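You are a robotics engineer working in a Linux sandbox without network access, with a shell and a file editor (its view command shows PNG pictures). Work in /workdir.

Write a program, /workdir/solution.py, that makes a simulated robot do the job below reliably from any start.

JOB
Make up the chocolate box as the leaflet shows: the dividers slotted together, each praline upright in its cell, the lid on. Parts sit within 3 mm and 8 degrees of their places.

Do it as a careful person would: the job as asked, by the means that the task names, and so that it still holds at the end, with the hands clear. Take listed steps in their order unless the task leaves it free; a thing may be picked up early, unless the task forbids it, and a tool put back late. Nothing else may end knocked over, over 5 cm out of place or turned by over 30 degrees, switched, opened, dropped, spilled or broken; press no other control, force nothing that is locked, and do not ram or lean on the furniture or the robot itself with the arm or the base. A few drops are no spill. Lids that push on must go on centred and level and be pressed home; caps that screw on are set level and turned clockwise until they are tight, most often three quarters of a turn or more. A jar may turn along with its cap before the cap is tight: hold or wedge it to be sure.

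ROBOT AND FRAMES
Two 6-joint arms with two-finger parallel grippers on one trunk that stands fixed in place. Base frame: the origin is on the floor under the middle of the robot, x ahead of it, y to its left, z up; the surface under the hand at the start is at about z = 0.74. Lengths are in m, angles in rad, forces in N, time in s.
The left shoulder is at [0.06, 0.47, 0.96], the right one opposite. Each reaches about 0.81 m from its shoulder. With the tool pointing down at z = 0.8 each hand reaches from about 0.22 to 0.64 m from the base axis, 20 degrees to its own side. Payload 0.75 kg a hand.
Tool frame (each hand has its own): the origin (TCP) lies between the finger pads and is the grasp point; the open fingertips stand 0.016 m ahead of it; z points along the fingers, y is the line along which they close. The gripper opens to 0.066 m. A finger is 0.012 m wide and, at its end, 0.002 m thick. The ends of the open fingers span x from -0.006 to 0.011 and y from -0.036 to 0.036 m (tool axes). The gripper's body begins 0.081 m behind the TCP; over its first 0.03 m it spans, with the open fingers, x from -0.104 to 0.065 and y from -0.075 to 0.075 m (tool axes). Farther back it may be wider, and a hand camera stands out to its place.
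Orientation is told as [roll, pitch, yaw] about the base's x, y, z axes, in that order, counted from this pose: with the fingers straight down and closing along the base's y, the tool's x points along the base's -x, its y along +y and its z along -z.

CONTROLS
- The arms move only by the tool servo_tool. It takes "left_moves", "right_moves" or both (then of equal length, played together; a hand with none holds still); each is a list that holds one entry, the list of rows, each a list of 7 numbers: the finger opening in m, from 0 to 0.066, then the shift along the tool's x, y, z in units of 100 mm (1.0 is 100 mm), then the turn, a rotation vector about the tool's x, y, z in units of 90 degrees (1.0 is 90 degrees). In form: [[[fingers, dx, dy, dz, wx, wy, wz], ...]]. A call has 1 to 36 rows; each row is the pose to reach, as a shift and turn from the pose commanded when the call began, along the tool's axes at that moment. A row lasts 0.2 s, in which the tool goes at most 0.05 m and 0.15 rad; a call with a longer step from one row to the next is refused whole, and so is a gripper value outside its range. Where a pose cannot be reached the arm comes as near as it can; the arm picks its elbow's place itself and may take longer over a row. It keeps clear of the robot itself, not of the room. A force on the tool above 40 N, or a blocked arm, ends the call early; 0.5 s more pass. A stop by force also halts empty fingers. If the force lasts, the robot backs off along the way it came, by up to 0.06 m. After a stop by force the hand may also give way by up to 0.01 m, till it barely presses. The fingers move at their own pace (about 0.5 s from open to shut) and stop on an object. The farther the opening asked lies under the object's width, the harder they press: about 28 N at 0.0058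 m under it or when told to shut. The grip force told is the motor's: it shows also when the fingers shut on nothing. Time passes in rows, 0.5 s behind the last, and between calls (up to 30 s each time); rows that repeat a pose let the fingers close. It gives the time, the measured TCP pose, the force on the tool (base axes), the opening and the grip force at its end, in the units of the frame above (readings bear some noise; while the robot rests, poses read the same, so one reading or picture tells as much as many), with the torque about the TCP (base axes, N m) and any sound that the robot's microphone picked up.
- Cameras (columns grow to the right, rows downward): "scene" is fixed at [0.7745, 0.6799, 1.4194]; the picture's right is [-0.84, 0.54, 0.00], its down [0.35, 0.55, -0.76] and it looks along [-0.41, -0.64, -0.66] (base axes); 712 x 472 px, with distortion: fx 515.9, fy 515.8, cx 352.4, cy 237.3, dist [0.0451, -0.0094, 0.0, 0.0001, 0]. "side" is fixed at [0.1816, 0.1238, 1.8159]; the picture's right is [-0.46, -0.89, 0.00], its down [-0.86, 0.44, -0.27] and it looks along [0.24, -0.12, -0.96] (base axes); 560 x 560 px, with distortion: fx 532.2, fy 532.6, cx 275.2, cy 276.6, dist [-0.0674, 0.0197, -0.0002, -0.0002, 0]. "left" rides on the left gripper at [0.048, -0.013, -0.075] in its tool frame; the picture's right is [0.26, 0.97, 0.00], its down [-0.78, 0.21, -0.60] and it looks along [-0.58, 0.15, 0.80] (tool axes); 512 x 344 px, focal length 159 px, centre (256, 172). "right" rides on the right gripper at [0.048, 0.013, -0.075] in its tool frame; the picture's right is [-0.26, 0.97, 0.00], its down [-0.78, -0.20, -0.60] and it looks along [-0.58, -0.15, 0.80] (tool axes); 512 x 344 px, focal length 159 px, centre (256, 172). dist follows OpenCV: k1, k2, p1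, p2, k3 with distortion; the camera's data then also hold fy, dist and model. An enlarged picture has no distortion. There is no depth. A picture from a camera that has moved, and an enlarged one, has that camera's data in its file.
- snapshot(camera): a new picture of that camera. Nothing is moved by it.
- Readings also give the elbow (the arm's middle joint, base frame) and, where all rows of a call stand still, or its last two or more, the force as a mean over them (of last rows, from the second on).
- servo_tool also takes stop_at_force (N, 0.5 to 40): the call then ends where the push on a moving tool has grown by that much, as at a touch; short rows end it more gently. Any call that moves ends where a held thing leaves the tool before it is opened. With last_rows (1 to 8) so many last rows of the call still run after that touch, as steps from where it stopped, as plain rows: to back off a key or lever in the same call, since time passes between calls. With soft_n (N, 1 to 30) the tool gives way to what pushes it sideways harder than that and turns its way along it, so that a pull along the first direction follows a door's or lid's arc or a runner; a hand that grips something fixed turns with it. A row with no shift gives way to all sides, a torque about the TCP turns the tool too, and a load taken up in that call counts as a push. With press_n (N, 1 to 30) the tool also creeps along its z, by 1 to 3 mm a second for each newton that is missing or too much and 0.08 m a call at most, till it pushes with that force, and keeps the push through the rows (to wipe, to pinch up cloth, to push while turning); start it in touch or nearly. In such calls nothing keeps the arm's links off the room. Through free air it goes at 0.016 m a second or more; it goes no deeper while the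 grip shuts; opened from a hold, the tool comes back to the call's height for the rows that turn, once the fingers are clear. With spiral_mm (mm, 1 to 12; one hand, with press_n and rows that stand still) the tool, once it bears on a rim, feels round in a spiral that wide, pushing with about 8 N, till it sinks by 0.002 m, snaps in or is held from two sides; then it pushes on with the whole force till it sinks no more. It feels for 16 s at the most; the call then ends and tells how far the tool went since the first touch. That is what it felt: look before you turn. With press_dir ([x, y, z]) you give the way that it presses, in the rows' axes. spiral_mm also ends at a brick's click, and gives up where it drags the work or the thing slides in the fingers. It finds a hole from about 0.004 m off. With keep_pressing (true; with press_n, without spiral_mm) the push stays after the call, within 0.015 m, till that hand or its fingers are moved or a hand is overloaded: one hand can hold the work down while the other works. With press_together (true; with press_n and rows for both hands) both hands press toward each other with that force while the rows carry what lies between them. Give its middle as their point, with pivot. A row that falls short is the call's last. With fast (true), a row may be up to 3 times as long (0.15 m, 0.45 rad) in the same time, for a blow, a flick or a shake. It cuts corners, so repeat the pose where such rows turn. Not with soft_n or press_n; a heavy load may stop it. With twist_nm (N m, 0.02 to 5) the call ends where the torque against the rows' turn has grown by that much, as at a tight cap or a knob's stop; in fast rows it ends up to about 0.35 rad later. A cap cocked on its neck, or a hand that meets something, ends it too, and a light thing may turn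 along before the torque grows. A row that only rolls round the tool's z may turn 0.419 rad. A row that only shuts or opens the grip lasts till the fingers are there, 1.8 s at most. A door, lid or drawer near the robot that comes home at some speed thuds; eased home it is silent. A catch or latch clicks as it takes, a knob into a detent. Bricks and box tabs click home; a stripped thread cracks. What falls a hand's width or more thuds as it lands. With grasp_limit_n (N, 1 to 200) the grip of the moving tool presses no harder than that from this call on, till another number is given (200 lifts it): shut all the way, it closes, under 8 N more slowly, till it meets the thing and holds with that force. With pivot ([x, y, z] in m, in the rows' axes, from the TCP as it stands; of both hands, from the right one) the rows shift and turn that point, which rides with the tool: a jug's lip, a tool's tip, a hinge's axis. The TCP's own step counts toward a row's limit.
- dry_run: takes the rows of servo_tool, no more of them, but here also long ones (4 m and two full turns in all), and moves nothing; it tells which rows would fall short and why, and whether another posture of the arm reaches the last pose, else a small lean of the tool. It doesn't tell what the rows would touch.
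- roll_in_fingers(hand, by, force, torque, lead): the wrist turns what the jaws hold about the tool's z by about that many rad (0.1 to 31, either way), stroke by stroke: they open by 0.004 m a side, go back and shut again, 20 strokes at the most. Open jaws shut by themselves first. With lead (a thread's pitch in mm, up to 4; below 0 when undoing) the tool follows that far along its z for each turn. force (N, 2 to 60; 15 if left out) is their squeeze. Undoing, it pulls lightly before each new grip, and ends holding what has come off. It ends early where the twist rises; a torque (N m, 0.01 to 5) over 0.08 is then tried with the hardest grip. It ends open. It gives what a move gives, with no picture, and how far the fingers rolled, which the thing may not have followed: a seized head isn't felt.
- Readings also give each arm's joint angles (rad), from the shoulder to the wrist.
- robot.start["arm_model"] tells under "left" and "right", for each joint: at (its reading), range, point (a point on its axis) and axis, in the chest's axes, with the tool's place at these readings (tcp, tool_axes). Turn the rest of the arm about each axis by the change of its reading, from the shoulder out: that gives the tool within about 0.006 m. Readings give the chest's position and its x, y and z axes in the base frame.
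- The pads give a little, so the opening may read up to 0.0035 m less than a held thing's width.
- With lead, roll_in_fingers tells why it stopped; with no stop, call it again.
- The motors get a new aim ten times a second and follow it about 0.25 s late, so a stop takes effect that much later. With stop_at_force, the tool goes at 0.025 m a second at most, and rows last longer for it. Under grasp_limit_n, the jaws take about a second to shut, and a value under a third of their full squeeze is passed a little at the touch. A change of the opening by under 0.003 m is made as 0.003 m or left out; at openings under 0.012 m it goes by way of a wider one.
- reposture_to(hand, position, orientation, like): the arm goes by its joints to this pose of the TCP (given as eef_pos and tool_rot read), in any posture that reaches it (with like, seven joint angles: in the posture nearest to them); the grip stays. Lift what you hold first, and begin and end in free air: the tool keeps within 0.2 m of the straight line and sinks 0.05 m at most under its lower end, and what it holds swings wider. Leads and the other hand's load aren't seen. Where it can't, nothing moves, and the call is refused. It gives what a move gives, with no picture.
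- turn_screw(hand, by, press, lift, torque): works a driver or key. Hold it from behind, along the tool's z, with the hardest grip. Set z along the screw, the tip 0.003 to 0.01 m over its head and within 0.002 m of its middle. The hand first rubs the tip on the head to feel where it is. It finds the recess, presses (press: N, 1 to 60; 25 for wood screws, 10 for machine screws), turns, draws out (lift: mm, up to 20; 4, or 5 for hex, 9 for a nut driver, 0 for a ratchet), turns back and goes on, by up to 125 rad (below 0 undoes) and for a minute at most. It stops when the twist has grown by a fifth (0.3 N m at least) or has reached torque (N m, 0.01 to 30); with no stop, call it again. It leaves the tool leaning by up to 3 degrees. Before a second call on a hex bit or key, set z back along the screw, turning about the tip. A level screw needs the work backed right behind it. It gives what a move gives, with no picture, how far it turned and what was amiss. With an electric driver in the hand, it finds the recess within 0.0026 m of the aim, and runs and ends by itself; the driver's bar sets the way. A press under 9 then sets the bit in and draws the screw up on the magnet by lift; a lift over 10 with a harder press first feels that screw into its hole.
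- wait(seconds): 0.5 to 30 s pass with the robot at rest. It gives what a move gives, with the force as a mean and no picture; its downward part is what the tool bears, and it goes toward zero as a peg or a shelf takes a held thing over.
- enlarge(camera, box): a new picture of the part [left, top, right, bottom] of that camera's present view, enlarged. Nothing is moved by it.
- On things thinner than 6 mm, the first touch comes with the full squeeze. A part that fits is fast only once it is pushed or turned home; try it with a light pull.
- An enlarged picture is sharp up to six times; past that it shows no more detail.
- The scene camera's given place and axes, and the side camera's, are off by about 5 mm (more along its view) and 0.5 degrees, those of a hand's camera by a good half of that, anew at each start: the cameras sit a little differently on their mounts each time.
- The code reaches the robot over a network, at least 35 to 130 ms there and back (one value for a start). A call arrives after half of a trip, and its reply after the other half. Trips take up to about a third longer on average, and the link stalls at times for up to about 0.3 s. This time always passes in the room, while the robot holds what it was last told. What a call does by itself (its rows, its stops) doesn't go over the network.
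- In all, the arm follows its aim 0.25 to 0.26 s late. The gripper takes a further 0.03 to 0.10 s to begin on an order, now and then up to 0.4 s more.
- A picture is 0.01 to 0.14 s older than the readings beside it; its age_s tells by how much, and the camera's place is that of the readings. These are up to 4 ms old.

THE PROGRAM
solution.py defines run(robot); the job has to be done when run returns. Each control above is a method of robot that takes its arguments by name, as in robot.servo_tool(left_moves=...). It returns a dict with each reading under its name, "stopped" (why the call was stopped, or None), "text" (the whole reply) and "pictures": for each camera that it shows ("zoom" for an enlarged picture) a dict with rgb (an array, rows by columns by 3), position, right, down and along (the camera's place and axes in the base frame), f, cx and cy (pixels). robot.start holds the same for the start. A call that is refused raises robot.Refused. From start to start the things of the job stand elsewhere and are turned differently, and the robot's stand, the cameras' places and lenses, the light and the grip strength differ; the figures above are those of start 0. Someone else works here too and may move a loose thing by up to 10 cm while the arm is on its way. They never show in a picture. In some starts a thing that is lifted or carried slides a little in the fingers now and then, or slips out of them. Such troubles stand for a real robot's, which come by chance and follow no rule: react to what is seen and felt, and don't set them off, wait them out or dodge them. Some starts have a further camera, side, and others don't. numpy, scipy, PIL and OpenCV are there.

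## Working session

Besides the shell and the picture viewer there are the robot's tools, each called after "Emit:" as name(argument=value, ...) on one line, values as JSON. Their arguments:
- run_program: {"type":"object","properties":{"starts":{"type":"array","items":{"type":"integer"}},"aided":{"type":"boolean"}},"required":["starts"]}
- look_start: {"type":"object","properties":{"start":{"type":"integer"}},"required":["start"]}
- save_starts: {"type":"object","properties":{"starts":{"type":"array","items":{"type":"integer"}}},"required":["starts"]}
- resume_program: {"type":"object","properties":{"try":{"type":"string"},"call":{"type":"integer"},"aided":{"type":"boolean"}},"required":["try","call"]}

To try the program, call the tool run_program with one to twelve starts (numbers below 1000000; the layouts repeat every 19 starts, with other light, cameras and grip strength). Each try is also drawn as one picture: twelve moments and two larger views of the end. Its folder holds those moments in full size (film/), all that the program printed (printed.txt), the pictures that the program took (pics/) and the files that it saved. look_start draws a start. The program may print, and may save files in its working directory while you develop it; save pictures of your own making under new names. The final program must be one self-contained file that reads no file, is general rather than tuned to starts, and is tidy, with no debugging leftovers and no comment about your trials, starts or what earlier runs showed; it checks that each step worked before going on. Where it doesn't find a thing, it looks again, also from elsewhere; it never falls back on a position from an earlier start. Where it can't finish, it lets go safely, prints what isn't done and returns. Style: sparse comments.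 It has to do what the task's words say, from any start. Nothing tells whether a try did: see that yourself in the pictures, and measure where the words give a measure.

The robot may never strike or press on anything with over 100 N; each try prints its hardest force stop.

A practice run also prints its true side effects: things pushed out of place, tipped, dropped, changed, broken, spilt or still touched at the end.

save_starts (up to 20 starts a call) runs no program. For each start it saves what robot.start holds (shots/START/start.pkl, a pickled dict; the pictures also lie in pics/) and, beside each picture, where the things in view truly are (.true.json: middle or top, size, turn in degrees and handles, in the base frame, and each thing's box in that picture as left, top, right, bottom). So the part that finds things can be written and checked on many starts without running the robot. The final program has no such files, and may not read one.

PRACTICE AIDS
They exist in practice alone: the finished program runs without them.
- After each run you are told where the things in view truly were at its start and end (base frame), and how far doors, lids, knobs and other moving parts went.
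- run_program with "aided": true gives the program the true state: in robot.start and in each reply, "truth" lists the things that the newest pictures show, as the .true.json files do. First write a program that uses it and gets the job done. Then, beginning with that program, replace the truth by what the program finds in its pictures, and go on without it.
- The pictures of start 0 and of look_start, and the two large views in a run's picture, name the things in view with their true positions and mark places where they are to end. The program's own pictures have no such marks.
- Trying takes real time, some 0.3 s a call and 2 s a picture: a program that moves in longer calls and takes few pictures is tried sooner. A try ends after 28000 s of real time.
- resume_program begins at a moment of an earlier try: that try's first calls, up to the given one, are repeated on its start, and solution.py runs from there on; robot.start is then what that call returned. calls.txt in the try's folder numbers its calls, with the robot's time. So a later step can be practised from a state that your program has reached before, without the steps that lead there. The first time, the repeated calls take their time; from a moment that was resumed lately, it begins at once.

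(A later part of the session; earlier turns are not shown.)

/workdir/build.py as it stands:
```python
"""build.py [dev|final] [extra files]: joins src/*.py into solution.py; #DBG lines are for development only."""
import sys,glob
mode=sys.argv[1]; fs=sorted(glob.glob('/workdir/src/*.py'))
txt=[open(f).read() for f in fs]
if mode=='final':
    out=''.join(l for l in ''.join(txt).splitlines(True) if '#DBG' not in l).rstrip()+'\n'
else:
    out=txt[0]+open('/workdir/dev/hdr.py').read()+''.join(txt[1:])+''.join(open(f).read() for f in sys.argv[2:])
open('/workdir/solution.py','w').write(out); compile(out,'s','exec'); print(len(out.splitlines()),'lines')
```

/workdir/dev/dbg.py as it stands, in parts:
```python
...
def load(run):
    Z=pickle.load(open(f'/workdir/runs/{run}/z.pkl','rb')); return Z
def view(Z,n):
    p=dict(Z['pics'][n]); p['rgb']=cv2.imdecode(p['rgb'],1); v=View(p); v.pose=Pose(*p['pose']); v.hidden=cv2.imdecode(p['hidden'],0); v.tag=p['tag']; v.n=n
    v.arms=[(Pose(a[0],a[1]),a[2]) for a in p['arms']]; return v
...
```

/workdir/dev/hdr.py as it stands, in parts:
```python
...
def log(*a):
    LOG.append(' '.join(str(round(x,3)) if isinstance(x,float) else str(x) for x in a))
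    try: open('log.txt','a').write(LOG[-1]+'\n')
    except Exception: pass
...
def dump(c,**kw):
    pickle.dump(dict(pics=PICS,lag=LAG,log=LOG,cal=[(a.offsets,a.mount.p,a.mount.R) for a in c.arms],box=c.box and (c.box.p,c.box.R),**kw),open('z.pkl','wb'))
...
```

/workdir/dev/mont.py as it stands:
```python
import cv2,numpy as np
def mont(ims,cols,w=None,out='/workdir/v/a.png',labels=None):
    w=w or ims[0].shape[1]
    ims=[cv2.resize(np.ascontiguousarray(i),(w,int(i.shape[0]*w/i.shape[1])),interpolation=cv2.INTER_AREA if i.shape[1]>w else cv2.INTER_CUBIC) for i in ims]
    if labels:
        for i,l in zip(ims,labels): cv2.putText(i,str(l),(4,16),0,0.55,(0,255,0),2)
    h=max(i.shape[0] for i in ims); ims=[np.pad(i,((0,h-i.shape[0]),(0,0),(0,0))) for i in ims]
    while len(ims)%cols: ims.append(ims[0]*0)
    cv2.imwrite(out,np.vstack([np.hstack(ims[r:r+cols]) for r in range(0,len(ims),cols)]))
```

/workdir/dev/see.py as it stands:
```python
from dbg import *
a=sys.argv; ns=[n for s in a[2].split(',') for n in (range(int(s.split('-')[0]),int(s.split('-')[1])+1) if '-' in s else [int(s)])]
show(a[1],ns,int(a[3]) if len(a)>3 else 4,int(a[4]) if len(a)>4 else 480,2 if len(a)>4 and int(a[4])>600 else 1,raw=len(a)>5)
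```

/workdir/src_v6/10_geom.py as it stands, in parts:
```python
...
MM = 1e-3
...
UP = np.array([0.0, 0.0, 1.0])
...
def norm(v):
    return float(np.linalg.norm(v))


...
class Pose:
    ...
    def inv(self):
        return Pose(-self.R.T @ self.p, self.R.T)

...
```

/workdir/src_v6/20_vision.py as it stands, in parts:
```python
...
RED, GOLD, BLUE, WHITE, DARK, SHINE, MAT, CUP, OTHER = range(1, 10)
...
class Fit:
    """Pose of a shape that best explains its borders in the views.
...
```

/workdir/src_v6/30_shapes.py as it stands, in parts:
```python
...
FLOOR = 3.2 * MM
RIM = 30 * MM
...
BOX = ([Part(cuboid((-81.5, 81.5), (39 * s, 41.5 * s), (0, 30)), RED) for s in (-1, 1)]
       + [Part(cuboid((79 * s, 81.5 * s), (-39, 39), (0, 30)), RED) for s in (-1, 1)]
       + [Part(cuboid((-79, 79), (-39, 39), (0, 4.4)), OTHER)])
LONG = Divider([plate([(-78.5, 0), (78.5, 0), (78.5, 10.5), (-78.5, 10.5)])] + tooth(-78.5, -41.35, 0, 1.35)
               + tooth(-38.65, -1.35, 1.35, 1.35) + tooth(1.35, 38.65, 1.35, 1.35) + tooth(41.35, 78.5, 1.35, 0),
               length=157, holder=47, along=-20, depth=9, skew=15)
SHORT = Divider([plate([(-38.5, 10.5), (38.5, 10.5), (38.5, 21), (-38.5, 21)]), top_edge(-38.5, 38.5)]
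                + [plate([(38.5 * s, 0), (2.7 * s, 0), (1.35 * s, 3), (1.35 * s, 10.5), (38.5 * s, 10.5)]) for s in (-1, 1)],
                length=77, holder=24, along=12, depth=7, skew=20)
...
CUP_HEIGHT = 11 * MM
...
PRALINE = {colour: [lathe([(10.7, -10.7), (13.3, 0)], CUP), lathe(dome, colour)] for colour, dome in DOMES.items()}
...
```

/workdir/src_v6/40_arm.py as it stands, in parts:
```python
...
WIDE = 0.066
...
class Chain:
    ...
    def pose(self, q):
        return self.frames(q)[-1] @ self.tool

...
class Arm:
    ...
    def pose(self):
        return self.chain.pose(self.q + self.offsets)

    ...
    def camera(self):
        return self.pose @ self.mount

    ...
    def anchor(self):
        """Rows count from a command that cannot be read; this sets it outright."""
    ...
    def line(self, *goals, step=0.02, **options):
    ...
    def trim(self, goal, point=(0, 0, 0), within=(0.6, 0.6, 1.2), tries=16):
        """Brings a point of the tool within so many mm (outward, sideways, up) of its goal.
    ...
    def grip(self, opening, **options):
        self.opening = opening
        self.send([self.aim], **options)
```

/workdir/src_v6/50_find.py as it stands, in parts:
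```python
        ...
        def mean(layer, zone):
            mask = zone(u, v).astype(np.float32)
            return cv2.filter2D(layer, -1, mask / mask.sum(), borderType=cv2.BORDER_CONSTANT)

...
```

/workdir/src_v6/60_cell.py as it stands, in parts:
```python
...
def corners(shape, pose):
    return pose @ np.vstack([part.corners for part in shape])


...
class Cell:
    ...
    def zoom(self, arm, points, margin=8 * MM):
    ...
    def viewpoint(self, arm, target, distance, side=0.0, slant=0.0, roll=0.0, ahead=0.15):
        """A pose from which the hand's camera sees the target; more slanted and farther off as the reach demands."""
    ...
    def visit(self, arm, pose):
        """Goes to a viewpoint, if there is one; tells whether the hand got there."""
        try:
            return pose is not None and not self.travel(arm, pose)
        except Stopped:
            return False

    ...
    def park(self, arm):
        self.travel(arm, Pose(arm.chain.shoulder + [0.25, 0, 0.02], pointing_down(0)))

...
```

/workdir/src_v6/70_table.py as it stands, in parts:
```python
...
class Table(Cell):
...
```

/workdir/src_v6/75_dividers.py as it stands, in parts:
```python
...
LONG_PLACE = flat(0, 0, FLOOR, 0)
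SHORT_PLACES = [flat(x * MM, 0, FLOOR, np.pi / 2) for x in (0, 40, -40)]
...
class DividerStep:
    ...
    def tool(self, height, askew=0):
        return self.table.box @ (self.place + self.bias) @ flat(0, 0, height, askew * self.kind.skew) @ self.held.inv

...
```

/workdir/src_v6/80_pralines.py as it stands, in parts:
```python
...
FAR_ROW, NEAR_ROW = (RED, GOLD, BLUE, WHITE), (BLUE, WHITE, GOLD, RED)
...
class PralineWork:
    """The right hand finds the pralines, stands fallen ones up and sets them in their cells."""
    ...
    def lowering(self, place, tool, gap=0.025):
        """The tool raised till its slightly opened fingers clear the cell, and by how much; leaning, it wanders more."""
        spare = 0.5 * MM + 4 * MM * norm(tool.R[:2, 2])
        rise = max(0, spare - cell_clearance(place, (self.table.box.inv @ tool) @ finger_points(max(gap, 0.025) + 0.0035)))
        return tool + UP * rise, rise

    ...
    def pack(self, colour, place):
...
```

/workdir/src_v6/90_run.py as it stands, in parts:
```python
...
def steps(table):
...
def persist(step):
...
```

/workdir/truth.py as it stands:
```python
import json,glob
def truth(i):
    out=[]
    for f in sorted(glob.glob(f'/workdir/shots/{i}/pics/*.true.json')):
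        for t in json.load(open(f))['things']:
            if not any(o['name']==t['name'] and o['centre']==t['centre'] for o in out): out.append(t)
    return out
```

```bash
cd /workdir/dev; cat > chk.py <<'E'
# usage: chk.py file ; lines: start | box x y yaw | 8 pralines x y (order red gold blue white blue white gold red)
import sys,re,glob,numpy as np
np.set_printoptions(precision=1,suppress=True,linewidth=200)
C='RGBWBWGR'; ALL=[]
for l in open(sys.argv[1]):
    v=[float(x) for x in l.replace('|',' ').split()]
    if not v: continue
    s,bx,by,yaw=v[:4]; P=np.array(v[4:]).reshape(-1,2); a=np.radians(yaw)
    if np.sin(a)<0: a+=np.pi
    R=np.array([[np.cos(a),-np.sin(a)],[np.sin(a),np.cos(a)]]); L=(P-[bx,by])@R
    cells=np.array([(60-40*k,side*20) for side in (-1,1) for k in range(4)])
    idx=[np.linalg.norm(L-c,axis=1).argmin() for c in cells]; E=L[idx]-cells
    ok=''.join(C[i] for i in idx)=='RGBWBWGR'
    rot=(E[:,1]*cells[:,0]-E[:,0]*cells[:,1]).sum()/(cells**2).sum(); rot=np.clip(rot,-.0087,.0087); E2=E-rot*np.c_[-cells[:,1],cells[:,0]]
    print(int(s),'order',ok,'r',np.linalg.norm(E2,axis=1),'mean(base)',E2.mean(0)@R.T,'sd',E2.std(0))
    ALL.append(E2@R.T)
A=np.array(ALL); print('base: mean',A.mean((0,1)),'sd',A.std((0,1)).round(2).tolist(),'within-run sd',(A-A.mean(1,keepdims=True)).std((0,1)).round(2).tolist(),'run-mean sd',A.mean(1).std(0).round(2).tolist())
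E
cat > r027.txt <<'E'
84 362 59 -30 | 404 11 369 32 388 67 334 52 299 71 424 47 355 86 320 108
85 311 31 88 | 333 91 333 52 294 91 331 -30 331 10 294 50 292 10 291 -28
86 311 24 89 | 332 82 291 3 291 84 330 -36 330 3 292 43 331 44 291 -35
87 306 80 150 | 349 32 297 108 244 91 279 73 333 87 369 67 313 53 264 126
88 364 68 150 | 324 116 371 41 302 80 337 62 392 75 426 55 358 96 406 21
89 363 69 -30 | 406 22 371 42 301 81 425 58 390 77 336 62 356 96 320 115
90 328 -4 90 | 308 -66 348 17 307 57 308 17 347 -24 348 -64 308 -24 347 57
91 346 91 -44 | 316 147 345 119 373 91 404 64 289 120 317 91 347 64 375 35
92 308 28 89 | 288 -32 330 48 328 8 328 -31 291 89 292 50 290 7 330 87
93 295 29 -68 | 292 92 307 55 322 17 337 -20 255 77 270 41 284 2 300 -35
94 357 89 149 | 315 138 350 119 384 95 329 85 295 103 419 76 363 63 396 42
95 309 37 -90 | 288 -25 289 17 328 17 329 -23 289 97 289 56 328 57 328 96
E
python3 chk.py r027.txt; ls ../runs/025_start76/pics | head -4; python3 -c "
import json,glob
f=sorted(glob.glob('../runs/025_start76/pics/*.json'))[-1]; print(f, list(json.load(open(f))))"
```

```text
84 order True r [1.7 0.5 1.5 0.7 1.2 0.8 0.5 0.7] mean(base) [-0.4  0.2] sd [0.6 0.7]
85 order True r [0.7 2.1 0.7 1.7 1.5 2.9 2.2 1.6] mean(base) [ 1.4 -0.2] sd [1.  0.6]
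86 order True r [1.8 0.3 1.1 0.4 0.7 1.4 1.2 1. ] mean(base) [-0.  -0.5] sd [0.8 0.6]
87 order True r [1.  1.6 0.6 1.3 1.1 0.6 0.6 1.2] mean(base) [-0.  -0.4] sd [0.9 0.5]
88 order True r [1.6 1.2 0.6 0.3 1.2 1.1 0.4 0.8] mean(base) [0.5 0.3] sd [0.5 0.7]
89 order True r [1.1 0.6 0.5 1.1 0.2 0.6 0.5 0.6] mean(base) [0.1 0.1] sd [0.4 0.6]
90 order True r [1.  0.9 1.2 0.5 1.3 1.2 0.2 1.9] mean(base) [-0.4  0.2] sd [0.9 0.4]
91 order True r [0.8 0.6 1.4 1.  1.6 0.9 1.4 0.2] mean(base) [-0.2  0.4] sd [0.4 0.9]
92 order True r [0.9 1.6 0.6 1.9 1.8 3.9 2.8 1.4] mean(base) [1.6 0.3] sd [1.  0.9]
93 order True r [0.7 0.8 1.3 1.4 0.9 1.3 1.  1.6] mean(base) [ 0.9 -0.4] sd [0.5 0.4]
94 order True r [1.4 2.5 0.8 1.3 0.4 2.7 1.6 2.2] mean(base) [-0.6  1.1] sd [0.8 1. ]
95 order True r [1.4 1.  1.  0.1 0.1 1.  0.1 2.3] mean(base) [-0.5 -0.5] sd [0.7 0.5]
base: mean [0.2 0.1] sd [0.92, 0.92] within-run sd [0.59, 0.8] run-mean sd [0.71, 0.45]
000_left.json
000_left.png
000_right.json
000_right.png
../runs/025_start76/pics/667_scene.json ['position', 'right', 'down', 'along', 'f', 'cx', 'cy', 'fy', 'dist', 'model', 'age_s']
```

```bash
cd /workdir/dev; cat dbg.py off.py; sed -n '/STEP the pralines/,$p' ../runs/027_start92/log.txt | grep -v trim | cut -c1-150 | tail -62
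```

```text
import sys,glob,pickle,time,json
sys.path[:0]=['/workdir','/workdir/dev']
GM=[];LAG=[];TRIM=[];PICS=[]
def log(*a): print(*a)
for _f in sorted(glob.glob('/workdir/src/*.py')): exec(compile(open(_f).read(),_f,'exec'))
from mont import mont
from truth import truth
np.set_printoptions(suppress=True,linewidth=200,precision=2)
Pose.__repr__=lambda s:'<%s %s>'%((s.p*1e3).round(1),np.degrees(turn_of(s.R)).round(1))
def draw(view,items=(),fits=(),k=2,hidden=True):
    im=view.rgb.astype(np.uint8)[...,::-1].copy()
    if hidden: im[view.hidden>0,0]=np.minimum(im[view.hidden>0,0].astype(int)+60,255)
    im=cv2.resize(im,None,fx=k,fy=k,interpolation=cv2.INTER_CUBIC)
    pt=lambda a:tuple(np.round(((a+.5)*k-.5)*16).astype(int))
    for f in fits:
        for v,P,e,n in getattr(f,'marks',[]):
            if v is view:
                for a in e: cv2.circle(im,pt(a),20,(255,0,0),-1,cv2.LINE_AA,4)
    for shape,pose in items:
        for st in set(p.stuff for p in shape):
            for a in contour(view,shape,pose,st,0.0012,[i for i in items if i[1] is not pose])[1]: cv2.circle(im,pt(a),10,(0,255,0),-1,cv2.LINE_AA,4)
    return im
def start(i): return pickle.load(open(f'/workdir/shots/{i}/start.pkl','rb'))
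def load(run):
    Z=pickle.load(open(f'/workdir/runs/{run}/z.pkl','rb')); return Z
def view(Z,n):
    p=dict(Z['pics'][n]); p['rgb']=cv2.imdecode(p['rgb'],1); v=View(p); v.pose=Pose(*p['pose']); v.hidden=cv2.imdecode(p['hidden'],0); v.tag=p['tag']; v.n=n
    v.arms=[(Pose(a[0],a[1]),a[2]) for a in p['arms']]; return v
def views(Z,tag): return [view(Z,n) for n,p in enumerate(Z['pics']) if p['tag'][0]==tag]

def keep(*a): pass
def shown(Z,n,k=1):
    v=view(Z,n); im=draw(v,k=k,hidden=False); pt=lambda a:tuple(np.round(((a+.5)*k-.5)*16).astype(int))
    for d in Z['pics'][n].get('drawn',[]):
        v.pose=Pose(*d['pose'])
        for name,p,R in d['items']:
            if name:
                S=globals()[name[0]]
                for st in set(q.stuff for q in S):
                    for a in contour(v,S,Pose(p,R),st,0.002)[1]: cv2.circle(im,pt(a),10,(0,255,0),-1,cv2.LINE_AA,4)
        for e in d['marks']:
            for a in e: cv2.circle(im,pt(a),14,(255,0,0),-1,cv2.LINE_AA,4)
    return im
def show(run,ns,cols=4,w=None,k=1,raw=False):
    Z=load(run); mont([draw(view(Z,n),k=k,hidden=False) if raw else shown(Z,n,k) for n in ns],cols,w=w,labels=ns)
from dbg import *
class Fake:
    class Refused(Exception): pass
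    def __init__(s,n): s.start=start(n%19)
    def reposture_to(s,**k): raise s.Refused()
def table(run):
    Z=load(run); T=Table(Fake(int(run.split('start')[1])))
    for a,(o,p,R) in zip(T.arms,Z['cal']): a.offsets=o; a.mount=Pose(p,R)
    A=views(Z,'finding the parts'); T.box=Pose(*Z['box']); T.front=table_front(A); T.mats,T.leaflet=ground_marks(A)
    return T,Z
  release 13.2 [ 0.35  0.05 14.14] [ 2.9  8.1 -7.2]
  opened 27.8 [ 1.1  -0.33 16.75]
  watch 148 <[304.5  31.1 740.1] [ 0.1  0.  89.7]> 0.92 191
  LANDED 3 149 [ 2.34 -0.09  0.11] 0.46 46 
PACK 4 [20.  20.  14.2] 2.5 [array([-60.,   5.]), array([-60.,   5.])]
take 4 150 [-0.87 -0.43  1.79] 1 0.57 0.81
  gripped 24.7 [ 1.32  0.   16.9 ] 4.6
  watch 151 <[304.4  31.7 740.6] [-0.1 -0.3 89.7]> 0.96 312
  in hand 152 24.7 [ 1.32  0.   16.9 ] [ 2.56  0.58 15.15] 1 0.92
  release 11.6 [ 0.37 -0.48 11.76] [ 4.6 12.3 -2.9]
  opened 27.6 [ 0.37 -0.48 11.86]
  watch 153 <[304.5  31.9 740.7] [-0.1 -0.3 89.6]> 0.93 378
  LANDED 4 154 [ 1.32 -1.5   0.23] 0.84 77 
PACK 2 [-20.   20.   14.2] 2.1 [array([-60.,   0.]), array([-45.,   0.])]
take 2 155 [-0.76 -0.51  2.4 ] 1 0.85 0.74
  gripped 24.5 [ 1.56  0.   16.74] 3.9
  watch 156 <[304.7  31.8 740.4] [-0.  -0.3 89.7]> 0.98 287
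  in hand 157 24.5 [ 1.56  0.   16.74] [ 2.22  0.56 15.09] 2 0.78
  release 11.2 [-0.1   0.44 12.06] [0.4 2.5 3.9]
  opened 28.3 [-0.39  0.25 11.77]
  watch 158 <[302.9  33.3 740.4] [ 0.1 -0.3 89. ]> 0.96 314
  LANDED 2 159 [-1.47 -1.33  0.07] 0.75 66 
PACK 1 [-60.   20.   14.2] 2.4 [array([-44.,   0.]), array([-45.,   0.])]
take 1 160 [ 0.01 -0.05  0.08] 6 0.92 0.88
  gripped 24.2 [ 1.91 -0.   16.41] 3.6
  watch 161 <[303.   33.3 740.3] [-0.2 -0.3 88.9]> 0.94 164
  in hand 162 24.2 [ 1.91 -0.   16.41] [ 2.03  0.42 16.46] 3 0.84
  release 9.9 [-0.33  0.19  9.66] [-1.1 -1.1 -1.7]
  opened 27.8 [ 0.31 -0.34  9.95]
  watch 163 <[302.1  32.9 740.5] [ 0.1 -0.3 88.9]> 0.95 212
  LANDED 1 164 [0.02 0.07 0.08] 0.76 82 
STEP checking the dividers 480.5
  watch 165 <[302.   31.8 740.4] [-0.   0.2 88.7]> 0.9 300
  watch 166 <[302.7  33.4 740.1] [ 0.1 -0.2 88.8]> 0.94 340
  fit: hand <[ 11.  -57.7  77.2] [-179.7   -0.6    0.5]> place <[-0.4 -0.   0.4] [ 0.1 -0.1 -0.2]> 0.98 268 [ 0.9 -1.6  3.1]
 SQUARE <[-0.4 -0.   0.4] [ 0.1 -0.1 -0.2]> 
  watch 167 <[301.7  32.  740.6] [-0.1  0.2 88.7]> 0.92 201
  watch 168 <[302.8  33.5 740.1] [-0.  -0.2 88.8]> 0.95 355
  fit: hand <[ 12.7 -55.1  77.1] [179.7   1.1  -0.3]> place <[-0.3 -0.2  0.6] [-0.5 -0.1 -0.4]> 0.97 287 [ 7.  -9.7 -4.1]
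 SQUARE <[-0.3 -0.2  0.6] [-0.5 -0.1 -0.4]> 
  watch 169 <[302.3  31.7 740.7] [ 0.1  0.2 88.8]> 0.88 329
  watch 170 <[302.7  33.5 740.1] [ 0.1 -0.2 88.8]> 0.94 326
  fit: hand <[  8.8 -54.5  78. ] [179.  -1.   0.]> place <[-0.5 -0.8  0.3] [-1.3  0.   0.8]> 0.98 264 [-6.1 10.8  0.5]
 SQUARE <[-0.5 -0.8  0.3] [-1.3  0.   0.8]> 
STEP the lid 699.1
close left 171 <[302.1  31.9 740.3] [ 0.1 -0.1 88.8]> 0.96 379
  watch 172 <[302.8  33.5 740. ] [ 0.1 -0.2 88.8]> 0.96 346
close left 174 <[376.8 476.4 747.5] [-0.8 -0.1 44.7]> 0.92 360
close left 175 <[377.2 476.3 747.2] [-0.   0.2 44.8]> 0.91 276
lid gripped 0.018 33.1 <[-0.5  0.1 31.9] [   0.  -179.9    0. ]>
close left 176 <[302.2  33.  815.9] [ -0.4   0.  -91.4]> 0.88 162
  watch 177 <[302.9  33.5 740.2] [ 0.1 -0.3 88.8]> 0.95 250
  held <[ 0.6 -0.3 30.8] [  0.  179.9   0.4]>
close left 178 <[299.4  36.4 785.3] [  1.5  -6.  -91.2]> 0.86 160
  watch 179 <[302.9  33.5 740.3] [ 0.2 -0.2 88.8]> 0.97 177
  held <[ 0.8 -0.5 30.9] [  0.  179.9   0.9]>
  hooked <[0.7 1.1 0.8] [-0.   0.   0.4]> [ 3.7 -5.8 -6.7] []
  down <[-0.6  2.4 -2.1] [ 0. -0. -0.]> [ 1.5 -1.7  6.6] []
  pressed <[-2.2  3.1 -0.8] [-0.5 -0.8 -0. ]> [-0.6  0.6 20.2] []
close left 180 <[304.1  28.9 759.1] [ 0.2 -0.  88.8]> 0.9 371
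close left 181 <[304.1  28.9 740.3] [ 0.   0.  88.8]> 0.0 0
LID <[0.  0.  1.3] [ 0.1 -0.2  0. ]> 0.9 0.0 []
```

```bash
cd /workdir/dev; cat > b1.py <<'E'
from dbg import *
def cells(box):
    l=1 if box.R[1,0]>0 else -1
    return [(c,Pose([l*(0.06-0.04*k),l*s*0.02,FLOOR+CUP_HEIGHT])) for s,row in((-1,FAR_ROW),(1,NEAR_ROW)) for k,c in enumerate(row)]
def allfit(Z,n):
    v=view(Z,n); d=Z['pics'][n]['drawn'][0]; v.pose=Pose(*d['pose']); box=Pose(*d['items'][0][1:])
    div=[(LONG,box@LONG_PLACE)]+[(SHORT,box@p) for p in SHORT_PLACES]; out=[]
    C=cells(box)
    for c,pl in C:
        oth=[(BOX,box)]+div+[(PRALINE[k],box@p) for k,p in C if p is not pl]
        f=Fit([v],PRALINE[c],box@pl,[CUP,c],(4*MM,4*MM,.3*MM,.01,.01,1e-3),(6,3,1.5,1),others=oth)
        out.append([*(f.pose.p-box@pl.p)[:2]*1e3,f.share])
    return np.array(out),v,box
if __name__=='__main__':
    run=sys.argv[1]; Z=load(run); np.set_printoptions(precision=1)
    for n,p in enumerate(Z['pics']):
        if p['tag'][0] in('checking the dividers','the lid') and p.get('drawn') and p['drawn'][0]['items'][0][0]==['BOX']:
            o,v,box=allfit(Z,n); g=o[:,2]>.5
            if g.sum()>2: print(n,p['tag'][1][0],'eye',((v.pose.p-box.p)*1e3).round(),'x',o[:,0],'y',o[:,1],'mean',o[g,:2].mean(0),g.sum())
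E
python3 b1.py 027_start92; python3 b1.py 027_start85; python3 see.py 027_start92 154,171,172 3 600
```

```text
165 l eye [-39.  45. 157.] x [-0.3  0.7 -0.3  0.5  0.2  2.5  1.6  0.1] y [ 0.1  1.1  0.   1.2  0.9  1.4 -0.5  0.7] mean [0.1 0.7] 3
166 r eye [-116. -234.  235.] x [-1.  -0.2 -0.8  0.2  1.3  2.3  1.1 -0.3] y [-0.8 -0.4 -0.4  1.3  1.3  1.4 -3.2 -0.8] mean [ 0.4 -0.2] 7
167 l eye [-36.  83. 158.] x [ 0.1  0.5 -0.4  0.3  0.3  2.5  1.6  0.1] y [-0.   1.3  0.4  1.5  1.7  1.5 -0.2  1.1] mean [0.7 0.8] 7
168 r eye [-116. -234.  235.] x [-1.   0.3 -0.7  0.2  1.2  2.4  1.1 -0.4] y [-0.5  0.1 -0.7  1.3  1.5  1.5 -2.3 -0.7] mean [0.6 0.1] 7
169 l eye [-41.   2. 159.] x [-0.3  0.3 -0.1 -0.   0.7  2.6  1.6  0.2] y [-1.1  0.6 -0.1  1.8  2.   1.  -1.3  0.4] mean [0.7 0.1] 6
170 r eye [-116. -234.  235.] x [-1.1  0.2 -0.2  0.1  1.2  2.3  1.1 -0.4] y [-0.9  0.1 -0.6  1.3  1.4  1.4 -2.3 -0.7] mean [0.7 0.1] 6
171 l eye [-12.  52. 169.] x [-0.   1.1  0.1  0.3  1.1  2.5  1.8 -0.1] y [-0.1  0.8 -0.4  0.3  1.7  1.2 -0.9  0.6] mean [ 0.4 -0.2] 4
172 r eye [-116. -234.  235.] x [-0.9  0.2 -0.9  0.3  0.7  2.3  1.2 -0.5] y [-0.1  0.1 -0.9  1.3  2.1  1.5 -2.5 -0.7] mean [0.5 0.1] 6
172 l eye [-33.  44. 154.] x [-0.1  1.2  0.2  1.2  0.5  2.4  1.6  2.1] y [ 0.3  1.6 -0.2  0.3 -0.5 -1.5 -1.4  1. ] mean [ 1.3 -0.1] 5
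173 r eye [-115. -234.  235.] x [-2.3  0.9  0.2  1.7  0.   2.1  1.2  1.4] y [-2.2  0.6 -1.3 -0.4 -0.  -1.2 -2.4 -0.2] mean [ 1.2 -0.6] 6
174 l eye [-33.  85. 155.] x [-0.1  1.2  0.3  1.3  0.8  2.3  1.6  2.2] y [ 0.8  1.9 -0.   0.2 -0.5 -1.3 -1.   1.7] mean [1.4 0.4] 6
175 r eye [-115. -235.  235.] x [-0.1  0.8  0.2  1.7  0.8  2.2  1.   1.4] y [ 1.6  0.4 -1.5 -0.4 -0.2 -1.2 -3.2 -0.1] mean [ 1.4 -1. ] 5
176 l eye [-37.   5. 154.] x [-0.4  1.1  1.6  1.3  0.8  2.3  1.6  2. ] y [-0.2  1.5 -0.5  0.1 -0.2 -1.5 -1.9  0.7] mean [ 1.2 -0.4] 5
177 r eye [-115. -235.  235.] x [-2.1  0.9  0.3  1.5  1.7  2.2 -0.9  1.4] y [-1.8  0.4 -1.1 -0.4 -0.3 -1.2 -6.5  0. ] mean [ 0.9 -0.6] 6
178 l eye [-35.   6. 155.] x [-0.5  1.2  1.7  1.5  1.   2.3  1.6  2.3] y [ 0.1  1.7 -0.2  0.5  0.  -1.2 -1.7  1.3] mean [1.4 0.1] 6
179 r eye [-115. -234.  235.] x [-0.9  0.8  0.4  1.7 -0.   2.1  1.4  1.8] y [ 1.2  0.8 -0.8 -0.   0.3 -1.  -1.9 -0.1] mean [ 1.3 -0.3] 6
180 l eye [ -9.  46. 165.] x [-0.1  1.4  1.4  1.6  0.   2.3  1.8  2.3] y [ 1.   1.7 -0.3  0.3 -0.4 -1.2 -1.2  1.9] mean [1.5 0.3] 7
181 r eye [-115. -234.  235.] x [-1.   1.   0.7  1.5  1.3  2.2  1.2  1.8] y [ 0.8  1.2 -0.9 -0.1 -0.8 -0.9 -2.6  0.2] mean [ 1.4 -0.6] 7
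186 r eye [-115. -234.  236.] x [-0.7  2.9  1.3  1.9  0.1  1.6  1.3  1.8] y [-7.7 -1.3  0.9 -0.   0.4 -2.1 -2.2  0.4] mean [ 1.7 -1. ] 4
```

View /workdir/v/a.png

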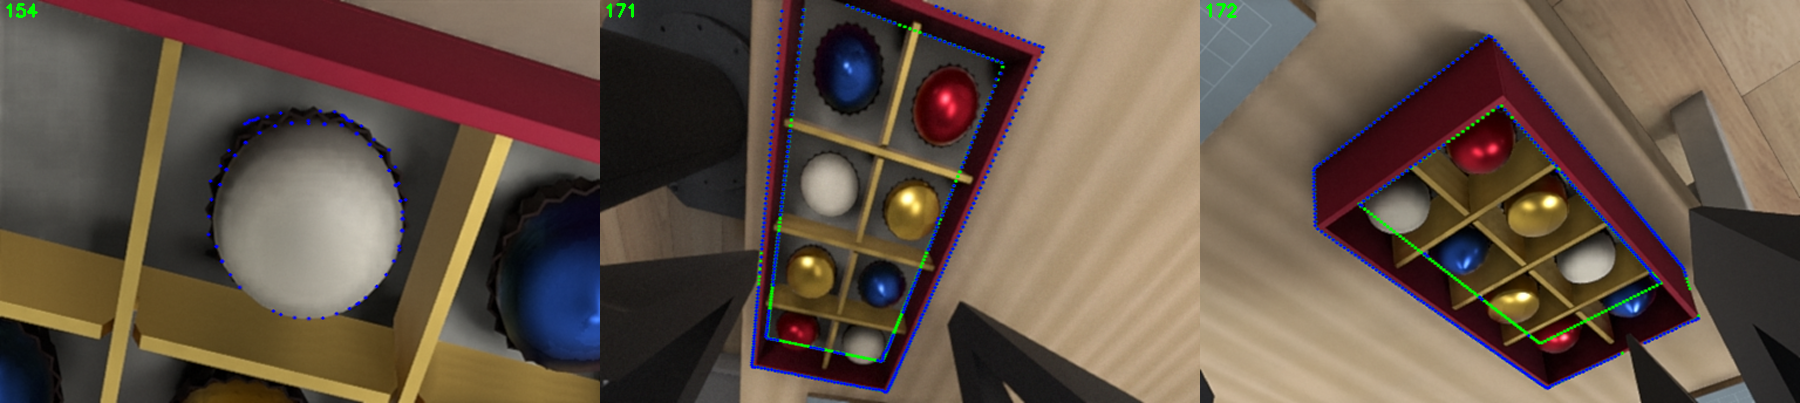

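```bash
cd /workdir/dev; cat > b2.py <<'E'
from b1 import *
import re
from multiprocessing import Pool
num=lambda s:[float(x) for x in re.findall(r'-?\d+\.?\d*',s)]
def one(run):
    Z=load(run); ref=[]
    for n,p in enumerate(Z['pics']):
        if p['tag'][0] in('checking the dividers','the lid') and p['tag'][1]=='left' and p.get('drawn') and p['drawn'][0]['items'][0][0]==['BOX'] and len(ref)<4:
            o,v,box=allfit(Z,n); ref.append(np.c_[o[:,:2]@box.R[:2,:2]*(1 if box.R[1,0]>0 else -1),o[:,2]])
    if not ref: return []
    ref=np.array(ref); w=np.maximum(ref[...,2:]-.3,1e-3)**2; R=(ref[...,:2]*w).sum(0)/w.sum(0)
    rows=[]
    for l in Z['log']:
        if l.startswith('PACK'): pack=num(l)
        if l.startswith('  in hand'): ih=num(l)
        if l.startswith('  watch'): wa=num(l)
        if l.startswith('  release'): rel=num(l); wb=wa
        if l.startswith('  opened'): op=num(l)
        if 'LANDED' in l:
            n=num(l)
            if n[5]>.3:
                s=1 if np.sin(np.radians(wa[6]))>0 else -1
                rows.append(dict(run=run,k=len(rows),colour=int(n[0]),view=int(n[1]),seen=s*np.array(n[2:4]),share=n[5],true=s*np.array(n[7:9]) if 'TRUE' in l else None,fall=rel[0],rel=s*np.array(rel[1:3]),op=s*np.array(op[1:3]),opz=op[3]-rel[3],
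                  yaw=pack[-2]+(0 if s>0 else 180),lean=pack[-1],ih=ih,boxyaw=wa[6]+(0 if s>0 else 180),boxmove=np.array(wa[1:4])-wb[1:4],gap=(ih[1],op[0]),force=rel[4:7],wb=wb,wa=wa))
    if len(rows)!=8: return []
    for r,x,q in zip(rows,R,ref[...,2].max(0)): r['ref']=x; r['refq']=q
    return rows
if __name__=='__main__':
    runs=[d.split('/')[-1] for a in sys.argv[1:] for d in sorted(glob.glob(f'/workdir/runs/{a}_*'))]
    rows=sum(Pool(2).map(one,runs),[]); pickle.dump(rows,open('/tmp/rows.pkl','wb')); print(len(rows))
E
time python3 b2.py 024 025 027
cat > b3.py <<'E'
import pickle,numpy as np
np.set_printoptions(precision=2,suppress=True,linewidth=200)
rows=pickle.load(open('/tmp/rows.pkl','rb'))
fin={}
for l in open('r027.txt'):
    v=[float(x) for x in l.replace('|',' ').split()]; s,bx,by,yaw=v[:4]; P=np.array(v[4:]).reshape(-1,2); a=np.radians(yaw)
    if np.sin(a)<0: a+=np.pi
    R=np.array([[np.cos(a),-np.sin(a)],[np.sin(a),np.cos(a)]]); L=(P-[bx,by])@R
    cells=np.array([(60-40*k,side*20) for side in (-1,1) for k in range(4)]); fin['027_start%d'%s]=L[[np.linalg.norm(L-c,axis=1).argmin() for c in cells]]-cells
for r in rows:
    if r['run'] in fin: r['final']=fin[r['run']][r['k']]
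    a=np.radians(r['yaw']); r['T']=np.array([[np.cos(a),-np.sin(a)],[np.sin(a),np.cos(a)]])
def st(name,f,sel=lambda r:True):
    S=[r for r in rows if sel(r)]; A=np.array([f(r) for r in S]); B=np.array([f(r)@r['T'] for r in S]); runs=np.array([r['run'] for r in S])
    M=np.array([B[runs==u].mean(0) for u in np.unique(runs)])
    print('%-14s'%name,len(A),'box mean',A.mean(0),'sd',A.std(0),'| tool(fwd,side) mean',B.mean(0),'sd',B.std(0),'run-mean sd',M.std(0))
if __name__=='__main__':
    T=lambda r:r['true'] is not None; F=lambda r:'final' in r
    st('ref',lambda r:r['ref']); st('seen',lambda r:r['seen']); st('rel',lambda r:r['rel']); st('op',lambda r:r['op']); st('ref-rel',lambda r:r['ref']-r['rel']); st('ref-op',lambda r:r['ref']-r['op'])
    st('ref-seen',lambda r:r['ref']-r['seen']); st('true-ref',lambda r:r['true']-r['ref'],T); st('true-seen',lambda r:r['true']-r['seen'],T); st('true',lambda r:r['true'],T)
    st('final-ref',lambda r:r['final']-r['ref'],F); st('final-seen',lambda r:r['final']-r['seen'],F); st('final',lambda r:r['final'],F)
    for c in (1,2,3,4): st('ref-rel c%d'%c,lambda r:r['ref']-r['rel'],lambda r:r['colour']==c)
    for c in (1,2,3,4): st('ref-seen c%d'%c,lambda r:r['ref']-r['seen'],lambda r:r['colour']==c)
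    for r in sorted(rows,key=lambda r:-np.hypot(*r['ref']))[:14]: print(r['run'],r['k'],r['colour'],'ref',r['ref']@r['T'],'seen',r['seen']@r['T'],'rel',r['rel']@r['T'],'op',r['op']@r['T'],'fall',r['fall'],r['yaw'],r['lean'],'ih',r['ih'][1:],r['boxmove'])
E
python3 b3.py
```

```text
232
ref            232 box mean [ 0.33 -0.28] sd [0.77 0.77] | tool(fwd,side) mean [0.3  0.26] sd [0.79 0.77] run-mean sd [0.31 0.45]
seen           232 box mean [0.02 0.08] sd [0.79 0.76] | tool(fwd,side) mean [-0.11  0.02] sd [0.85 0.69] run-mean sd [0.25 0.33]
rel            232 box mean [-0.02 -0.02] sd [0.37 0.37] | tool(fwd,side) mean [-0.01 -0.04] sd [0.36 0.37] run-mean sd [0.1  0.12]
op             232 box mean [-0.03 -0.03] sd [0.67 0.73] | tool(fwd,side) mean [-0.01 -0.03] sd [0.77 0.62] run-mean sd [0.27 0.19]
ref-rel        232 box mean [ 0.35 -0.26] sd [0.68 0.71] | tool(fwd,side) mean [0.32 0.3 ] sd [0.7  0.69] run-mean sd [0.3  0.41]
ref-op         232 box mean [ 0.36 -0.26] sd [0.74 0.87] | tool(fwd,side) mean [0.31 0.3 ] sd [0.88 0.73] run-mean sd [0.33 0.4 ]
ref-seen       232 box mean [ 0.31 -0.37] sd [0.5  0.48] | tool(fwd,side) mean [0.41 0.25] sd [0.53 0.45] run-mean sd [0.21 0.24]
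true-ref       144 box mean [-0.43  0.  ] sd [0.53 0.73] | tool(fwd,side) mean [-0.18 -0.43] sd [0.68 0.56] run-mean sd [0.36 0.26]
true-seen      144 box mean [-0.18 -0.37] sd [0.6  0.79] | tool(fwd,side) mean [ 0.21 -0.23] sd [0.91 0.49] run-mean sd [0.4  0.23]
true           144 box mean [-0.23 -0.23] sd [0.84 0.84] | tool(fwd,side) mean [ 0.05 -0.25] sd [0.92 0.78] run-mean sd [0.34 0.34]
final-ref      88 box mean [-0.47  0.07] sd [0.62 0.56] | tool(fwd,side) mean [-0.22 -0.42] sd [0.54 0.64] run-mean sd [0.22 0.33]
final-seen     88 box mean [-0.07 -0.28] sd [0.73 0.71] | tool(fwd,side) mean [ 0.23 -0.09] sd [0.77 0.68] run-mean sd [0.31 0.48]
final          88 box mean [ 0.07 -0.29] sd [0.92 1.01] | tool(fwd,side) mean [ 0.2  -0.01] sd [0.99 0.97] run-mean sd [0.48 0.59]
ref-rel c1     58 box mean [ 0.39 -0.05] sd [0.76 0.64] | tool(fwd,side) mean [0.01 0.44] sd [0.67 0.71] run-mean sd [0.42 0.39]
ref-rel c2     58 box mean [ 0.45 -0.47] sd [0.58 0.65] | tool(fwd,side) mean [0.57 0.3 ] sd [0.55 0.68] run-mean sd [0.47 0.5 ]
ref-rel c3     58 box mean [ 0.29 -0.09] sd [0.73 0.66] | tool(fwd,side) mean [0.19 0.2 ] sd [0.69 0.71] run-mean sd [0.41 0.62]
ref-rel c4     58 box mean [ 0.28 -0.44] sd [0.64 0.77] | tool(fwd,side) mean [0.5  0.27] sd [0.71 0.66] run-mean sd [0.55 0.52]
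ref-seen c1    58 box mean [ 0.5  -0.54] sd [0.46 0.5 ] | tool(fwd,side) mean [0.68 0.38] sd [0.36 0.52] run-mean sd [0.28 0.23]
ref-seen c2    58 box mean [ 0.4  -0.34] sd [0.35 0.39] | tool(fwd,side) mean [0.48 0.29] sd [0.33 0.36] run-mean sd [0.25 0.26]
ref-seen c3    58 box mean [ 0.14 -0.12] sd [0.69 0.56] | tool(fwd,side) mean [0.02 0.24] sd [0.73 0.48] run-mean sd [0.42 0.41]
ref-seen c4    58 box mean [ 0.18 -0.45] sd [0.34 0.34] | tool(fwd,side) mean [0.46 0.07] sd [0.35 0.36] run-mean sd [0.28 0.3 ]
027_start94 7 1 ref [-0.3   3.04] seen [-1.77  1.62] rel [-0.55  0.42] op [-0.75  1.1 ] fall 12.8 -120.0 20.0 ih [24.5, 3.52, -0.0, 17.17, 2.64, -0.05, 16.17, 2.0, 0.73] [ 0.2 -2.   0.2]
027_start92 5 4 ref [ 2.84 -0.07] seen [1.96 0.39] rel [0.6  0.08] op [0.6  0.08] fall 11.6 -60.0 5.0 ih [24.7, 1.32, 0.0, 16.9, 2.56, 0.58, 15.15, 1.0, 0.92] [0.1 0.2 0.1]
025_start82 5 4 ref [2.72 0.3 ] seen [2.1  0.11] rel [0.66 0.08] op [ 0.93 -0.13] fall 13.2 -90.0 20.0 ih [24.7, 2.39, 0.0, 16.93, 0.23, 0.24, 15.51, 1.0, 0.82] [-0.7 -1.6  0.1]
027_start85 5 4 ref [ 1.39 -2.27] seen [ 0.86 -1.8 ] rel [ 0.12 -0.85] op [ 0.14 -1.11] fall 8.7 -60.0 5.0 ih [24.8, 1.64, 0.0, 16.77, 2.94, -0.63, 17.67, 1.0, 0.87] [-0.3  0.   0.5]
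024_start63 5 4 ref [ 2.59 -0.12] seen [ 1.98 -0.49] rel [-0.01 -0.21] op [-0.23 -0.27] fall 10.8 -90.0 20.0 ih [24.8, 2.09, 0.0, 17.44, 1.53, 0.93, 17.08, 1.0, 0.2] [0. 0. 0.]
027_start85 7 1 ref [ 2.51 -0.55] seen [ 1.66 -0.87] rel [ 0.98 -0.21] op [ 1.07 -0.42] fall 9.3 -45.0 0.0 ih [24.1, 2.17, 0.0, 16.79, 3.14, -0.12, 15.48, 3.0, 0.83] [-0.7 -0.3  0.1]
027_start94 1 2 ref [2.14 1.36] seen [1.52 0.65] rel [0.09 0.47] op [-0.23  0.76] fall 11.7 -90.0 25.0 ih [24.1, 2.04, 0.0, 17.1, 3.56, 0.19, 16.91, 1.0, 0.77] [-0.1 -0.1  0.7]
027_start94 5 4 ref [2.13 1.21] seen [1.16 0.6 ] rel [0.54 0.41] op [0.04 0.33] fall 10.7 -90.0 15.0 ih [24.7, 2.7, -0.0, 16.58, 2.8, 0.07, 16.42, 1.0, 0.86] [0.1 0.1 0. ]
024_start74 3 4 ref [-2.1   0.51] seen [-2.43  0.35] rel [-0.56  0.18] op [-0.98  0.55] fall 9.4 -45.0 0.0 ih [24.5, 2.77, -0.0, 16.7, 1.15, -0.61, 18.39, 2.0, 0.7] [0. 0. 0.]
027_start85 6 2 ref [ 0.18 -2.15] seen [-0.35 -2.34] rel [-0.18 -0.5 ] op [ 0.29 -0.76] fall 8.6 -45.0 0.0 ih [24.1, 2.94, 0.0, 17.75, 2.67, -0.15, 16.52, 3.0, 0.73] [-1.3  0.9  0.1]
025_start53 7 1 ref [0.21 2.06] seen [-0.66  0.94] rel [-0.36  0.38] op [-0.45  0.2 ] fall 14.7 -105.0 25.0 ih [24.3, 2.46, -0.0, 16.94, 2.16, 0.41, 16.01, 3.0, 0.76] [-0.2  0.2 -0.2]
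024_start46 4 3 ref [2.   0.45] seen [ 2.05 -0.1 ] rel [ 0.03 -0.65] op [0.81 0.87] fall 12.2 -420.0 15.0 ih [24.1, 2.08, -0.0, 16.98, 0.8, 1.11, 16.66, 1.0, 0.12] [0. 0. 0.]
027_start85 1 2 ref [1.99 0.39] seen [1.89 0.35] rel [0.46 0.42] op [2.09 0.81] fall 13.2 -45.0 10.0 ih [24.4, 2.16, -0.0, 17.22, 1.13, -0.14, 13.8, 1.0, 0.81] [ 0.  -0.1  0.4]
027_start88 5 4 ref [1.76 0.76] seen [1.06 0.38] rel [0.57 0.05] op [ 1.09 -0.67] fall 12.3 -90.0 15.0 ih [24.5, 1.67, -0.0, 17.02, -0.14, 0.69, 15.54, 0.0, 0.87] [ 0.4 -0.3  0.3]
real	0m15.586s
user	0m26.441s
sys	0m0.586s
```

```bash
cd /workdir/dev; cat > b4.py <<'E'
from b3 import *
def reg(name,y,X,names,S):
    Y=np.array([y(r) for r in S]); A=np.array([X(r) for r in S],float); c,*_=np.linalg.lstsq(A,Y,rcond=None); res=Y-A@c
    se=np.sqrt(np.diag(np.linalg.pinv(A.T@A)))*res.std()
    print(name,len(S),'sd %.2f -> %.2f'%(Y.std(),res.std()),' '.join('%s %.2f(%.2f)'%t for t in zip(names,c,se)))
    runs=np.array([r['run'] for r in S]); print('    run-mean sd of res %.2f (chance %.2f)'%(np.std([res[runs==u].mean() for u in np.unique(runs)]),res.std()/8**.5), 'by cell',np.array([np.mean([e for e,r in zip(res,S) if r['k']==k]) for k in range(8)]))
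S=[r for r in rows if r['ih'][-1]>.4]; print(len(S),len(rows))
for c in (1,2,3,4):
    D=np.array([[r['ih'][5]-r['ih'][2],r['ih'][6],r['ih'][7]-r['ih'][4],r['ih'][1],r['ih'][-1]] for r in S if r['colour']==c]); print(c,len(D),'dx,y,dz,gap,share mean',D.mean(0),'sd',D.std(0),'corr',np.corrcoef(D[:,0],D[:,2])[0,1].round(2))
names='R G B W dx dz y lean fall rel op-rel'.split()
for ax in (0,1):
    X=lambda r:[*(r['colour']==np.arange(1,5)),r['ih'][5]-r['ih'][2],r['ih'][7]-r['ih'][4],r['ih'][6],r['lean']/10-1,(r['fall']-11)/2,(r['rel']@r['T'])[ax],((r['op']-r['rel'])@r['T'])[ax]]
    for t in ('ref','seen'): reg(t+str(ax),lambda r:(r[t]@r['T'])[ax],X,names,S)
    reg('true'+str(ax),lambda r:((r['true'] if r['true'] is not None else r['final'])@r['T'])[ax],X,names,[r for r in S if r['true'] is not None or 'final' in r])
E
python3 b4.py
```

```text
230 232
1 58 dx,y,dz,gap,share mean [-0.01 -0.06 -0.78 24.3   0.79] sd [1.31 0.36 1.1  0.25 0.08] corr 0.31
2 58 dx,y,dz,gap,share mean [ 0.26  0.14 -0.97 24.51  0.82] sd [1.19 0.34 1.53 0.27 0.1 ] corr 0.56
3 57 dx,y,dz,gap,share mean [-0.43  0.02 -0.28 24.13  0.8 ] sd [0.86 0.4  1.13 0.31 0.08] corr 0.37
4 57 dx,y,dz,gap,share mean [-0.07  0.1  -0.54 24.72  0.82] sd [1.19 0.38 1.07 0.18 0.07] corr 0.47
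ref0 230 sd 0.77 -> 0.58 R -0.10(0.09) G 0.30(0.10) B 0.18(0.09) W 0.41(0.08) dx 0.14(0.04) dz -0.17(0.05) y 0.06(0.11) lean 0.06(0.07) fall -0.09(0.07) rel 1.09(0.11) op-rel 0.22(0.05)
    run-mean sd of res 0.27 (chance 0.21) by cell [-0.27 -0.01  0.11 -0.05 -0.11  0.06  0.01  0.27]
seen0 230 sd 0.83 -> 0.66 R -0.83(0.10) G -0.27(0.11) B 0.03(0.10) W -0.06(0.09) dx 0.08(0.05) dz -0.21(0.05) y -0.01(0.12) lean 0.25(0.08) fall -0.25(0.08) rel 0.95(0.13) op-rel 0.20(0.06)
    run-mean sd of res 0.20 (chance 0.23) by cell [-0.31  0.09 -0.01  0.02  0.01 -0.02 -0.09  0.31]
true0 230 sd 0.93 -> 0.73 R -0.22(0.11) G 0.20(0.12) B -0.16(0.11) W 0.31(0.10) dx 0.16(0.05) dz -0.08(0.06) y 0.21(0.13) lean 0.02(0.09) fall 0.05(0.09) rel 1.26(0.14) op-rel 0.23(0.07)
    run-mean sd of res 0.34 (chance 0.26) by cell [ 0.04  0.12  0.07 -0.2  -0.08  0.21 -0.12 -0.04]
ref1 230 sd 0.77 -> 0.61 R 0.38(0.09) G 0.20(0.10) B 0.07(0.09) W 0.19(0.09) dx 0.01(0.04) dz 0.00(0.05) y 0.53(0.11) lean 0.11(0.07) fall 0.03(0.07) rel 0.88(0.11) op-rel 0.37(0.08)
    run-mean sd of res 0.32 (chance 0.22) by cell [-0.46  0.09 -0.02  0.12  0.02 -0.13 -0.09  0.46]
seen1 230 sd 0.69 -> 0.52 R 0.03(0.08) G -0.06(0.09) B -0.20(0.08) W 0.13(0.07) dx -0.05(0.04) dz 0.04(0.04) y 0.58(0.09) lean 0.15(0.06) fall -0.01(0.06) rel 0.83(0.09) op-rel 0.33(0.07)
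    run-mean sd of res 0.18 (chance 0.19) by cell [-0.14  0.15 -0.    0.17  0.   -0.18 -0.15  0.14]
true1 230 sd 0.86 -> 0.72 R -0.29(0.11) G -0.42(0.12) B -0.35(0.11) W -0.19(0.10) dx -0.05(0.05) dz -0.11(0.06) y 0.46(0.13) lean 0.33(0.08) fall -0.23(0.09) rel 0.83(0.13) op-rel 0.51(0.10)
    run-mean sd of res 0.36 (chance 0.25) by cell [-0.1   0.15 -0.02  0.07  0.02 -0.07 -0.15  0.1 ]
```

```bash
cd /workdir/dev; cat > x10.py <<'E'
def _release(self, place, R):
    table, arm = self.table, self.arm
    def shots(tag):
        out=[]
        for a in table.arms:
            out+=[table.zoom(a,corners(BOX,table.box)).n, table.zoom(a,[table.box@place.p+UP*(.045 if tag=='high' else .006)],0.028).n]
        REC[-1][tag]=dict(pics=out,tool=(arm.pose.p,arm.pose.R),gap=arm.gap,box=(table.box.p,table.box.R),held=self.held.p.copy(),q=arm.q.copy())
    REC.append(dict(place=place.p,colour=self.errand.args[0]))
    shots('high')
    at = self.held.p - [0.4 * MM, 0, 0]
    tool, fall = self.lowering(place, Pose(table.box @ place.p + UP * 1.5 * MM - R @ at, R), arm.gap)
    self.delivered = True
    for attempt in range(3):
        if attempt:
            arm.line(arm.pose + UP * 0.03, step=0.008)
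            arm.anchor()
        goal = tool + UP * (0.5 + attempt) * MM
        arm.line(goal + UP * 0.012, step=0.008)
        arm.trim(goal + UP * 0.012, at, (1, 1, 2), 6)
        arm.line(goal, step=0.004)
        if arm.trim(goal, at, (0.6, 0.6, 1), 12):
            break
    log('  release',round(fall*1e3+1.5,1),(table.box.inv@(arm.pose@at)-place.p)*1e3,arm.force)
    shots('low')
    arm.grip(arm.gap + 0.0032)
    log('  opened',round(arm.gap*1e3,1),(table.box.inv@(arm.pose@at)-place.p)*1e3)
    shots('open')
    arm.line(arm.pose + UP * 0.02, step=0.007)
    arm.opening = WIDE
    arm.line(arm.pose + UP * 0.03)
    shots('after')
PralineWork.release=_release
REC=[]
def run(robot):
    table = Table(robot); S=steps(table); park=table.park
    def aside(arm):
        if arm is table.left and table.tag=='the pralines':
            for side in (0,.3,-.3):
                if table.visit(arm,table.viewpoint(arm,table.box.p+UP*RIM,0.3,side,0.45,ahead=0.45)): return log('left at',side,arm.pose,arm.camera.p-table.box.p)
        park(arm)
    table.park=aside
    try:
        for name,f in S[:-1]:
            table.tag=name; log('STEP',name,table.left.reply['t']); persist(f)
    except Exception: import traceback; log(traceback.format_exc()); print(traceback.format_exc()[-200:])
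    dump(table,rec=REC)
E
cd ..; python3 build.py dev dev/x10.py
```

```text
2197 lines
```

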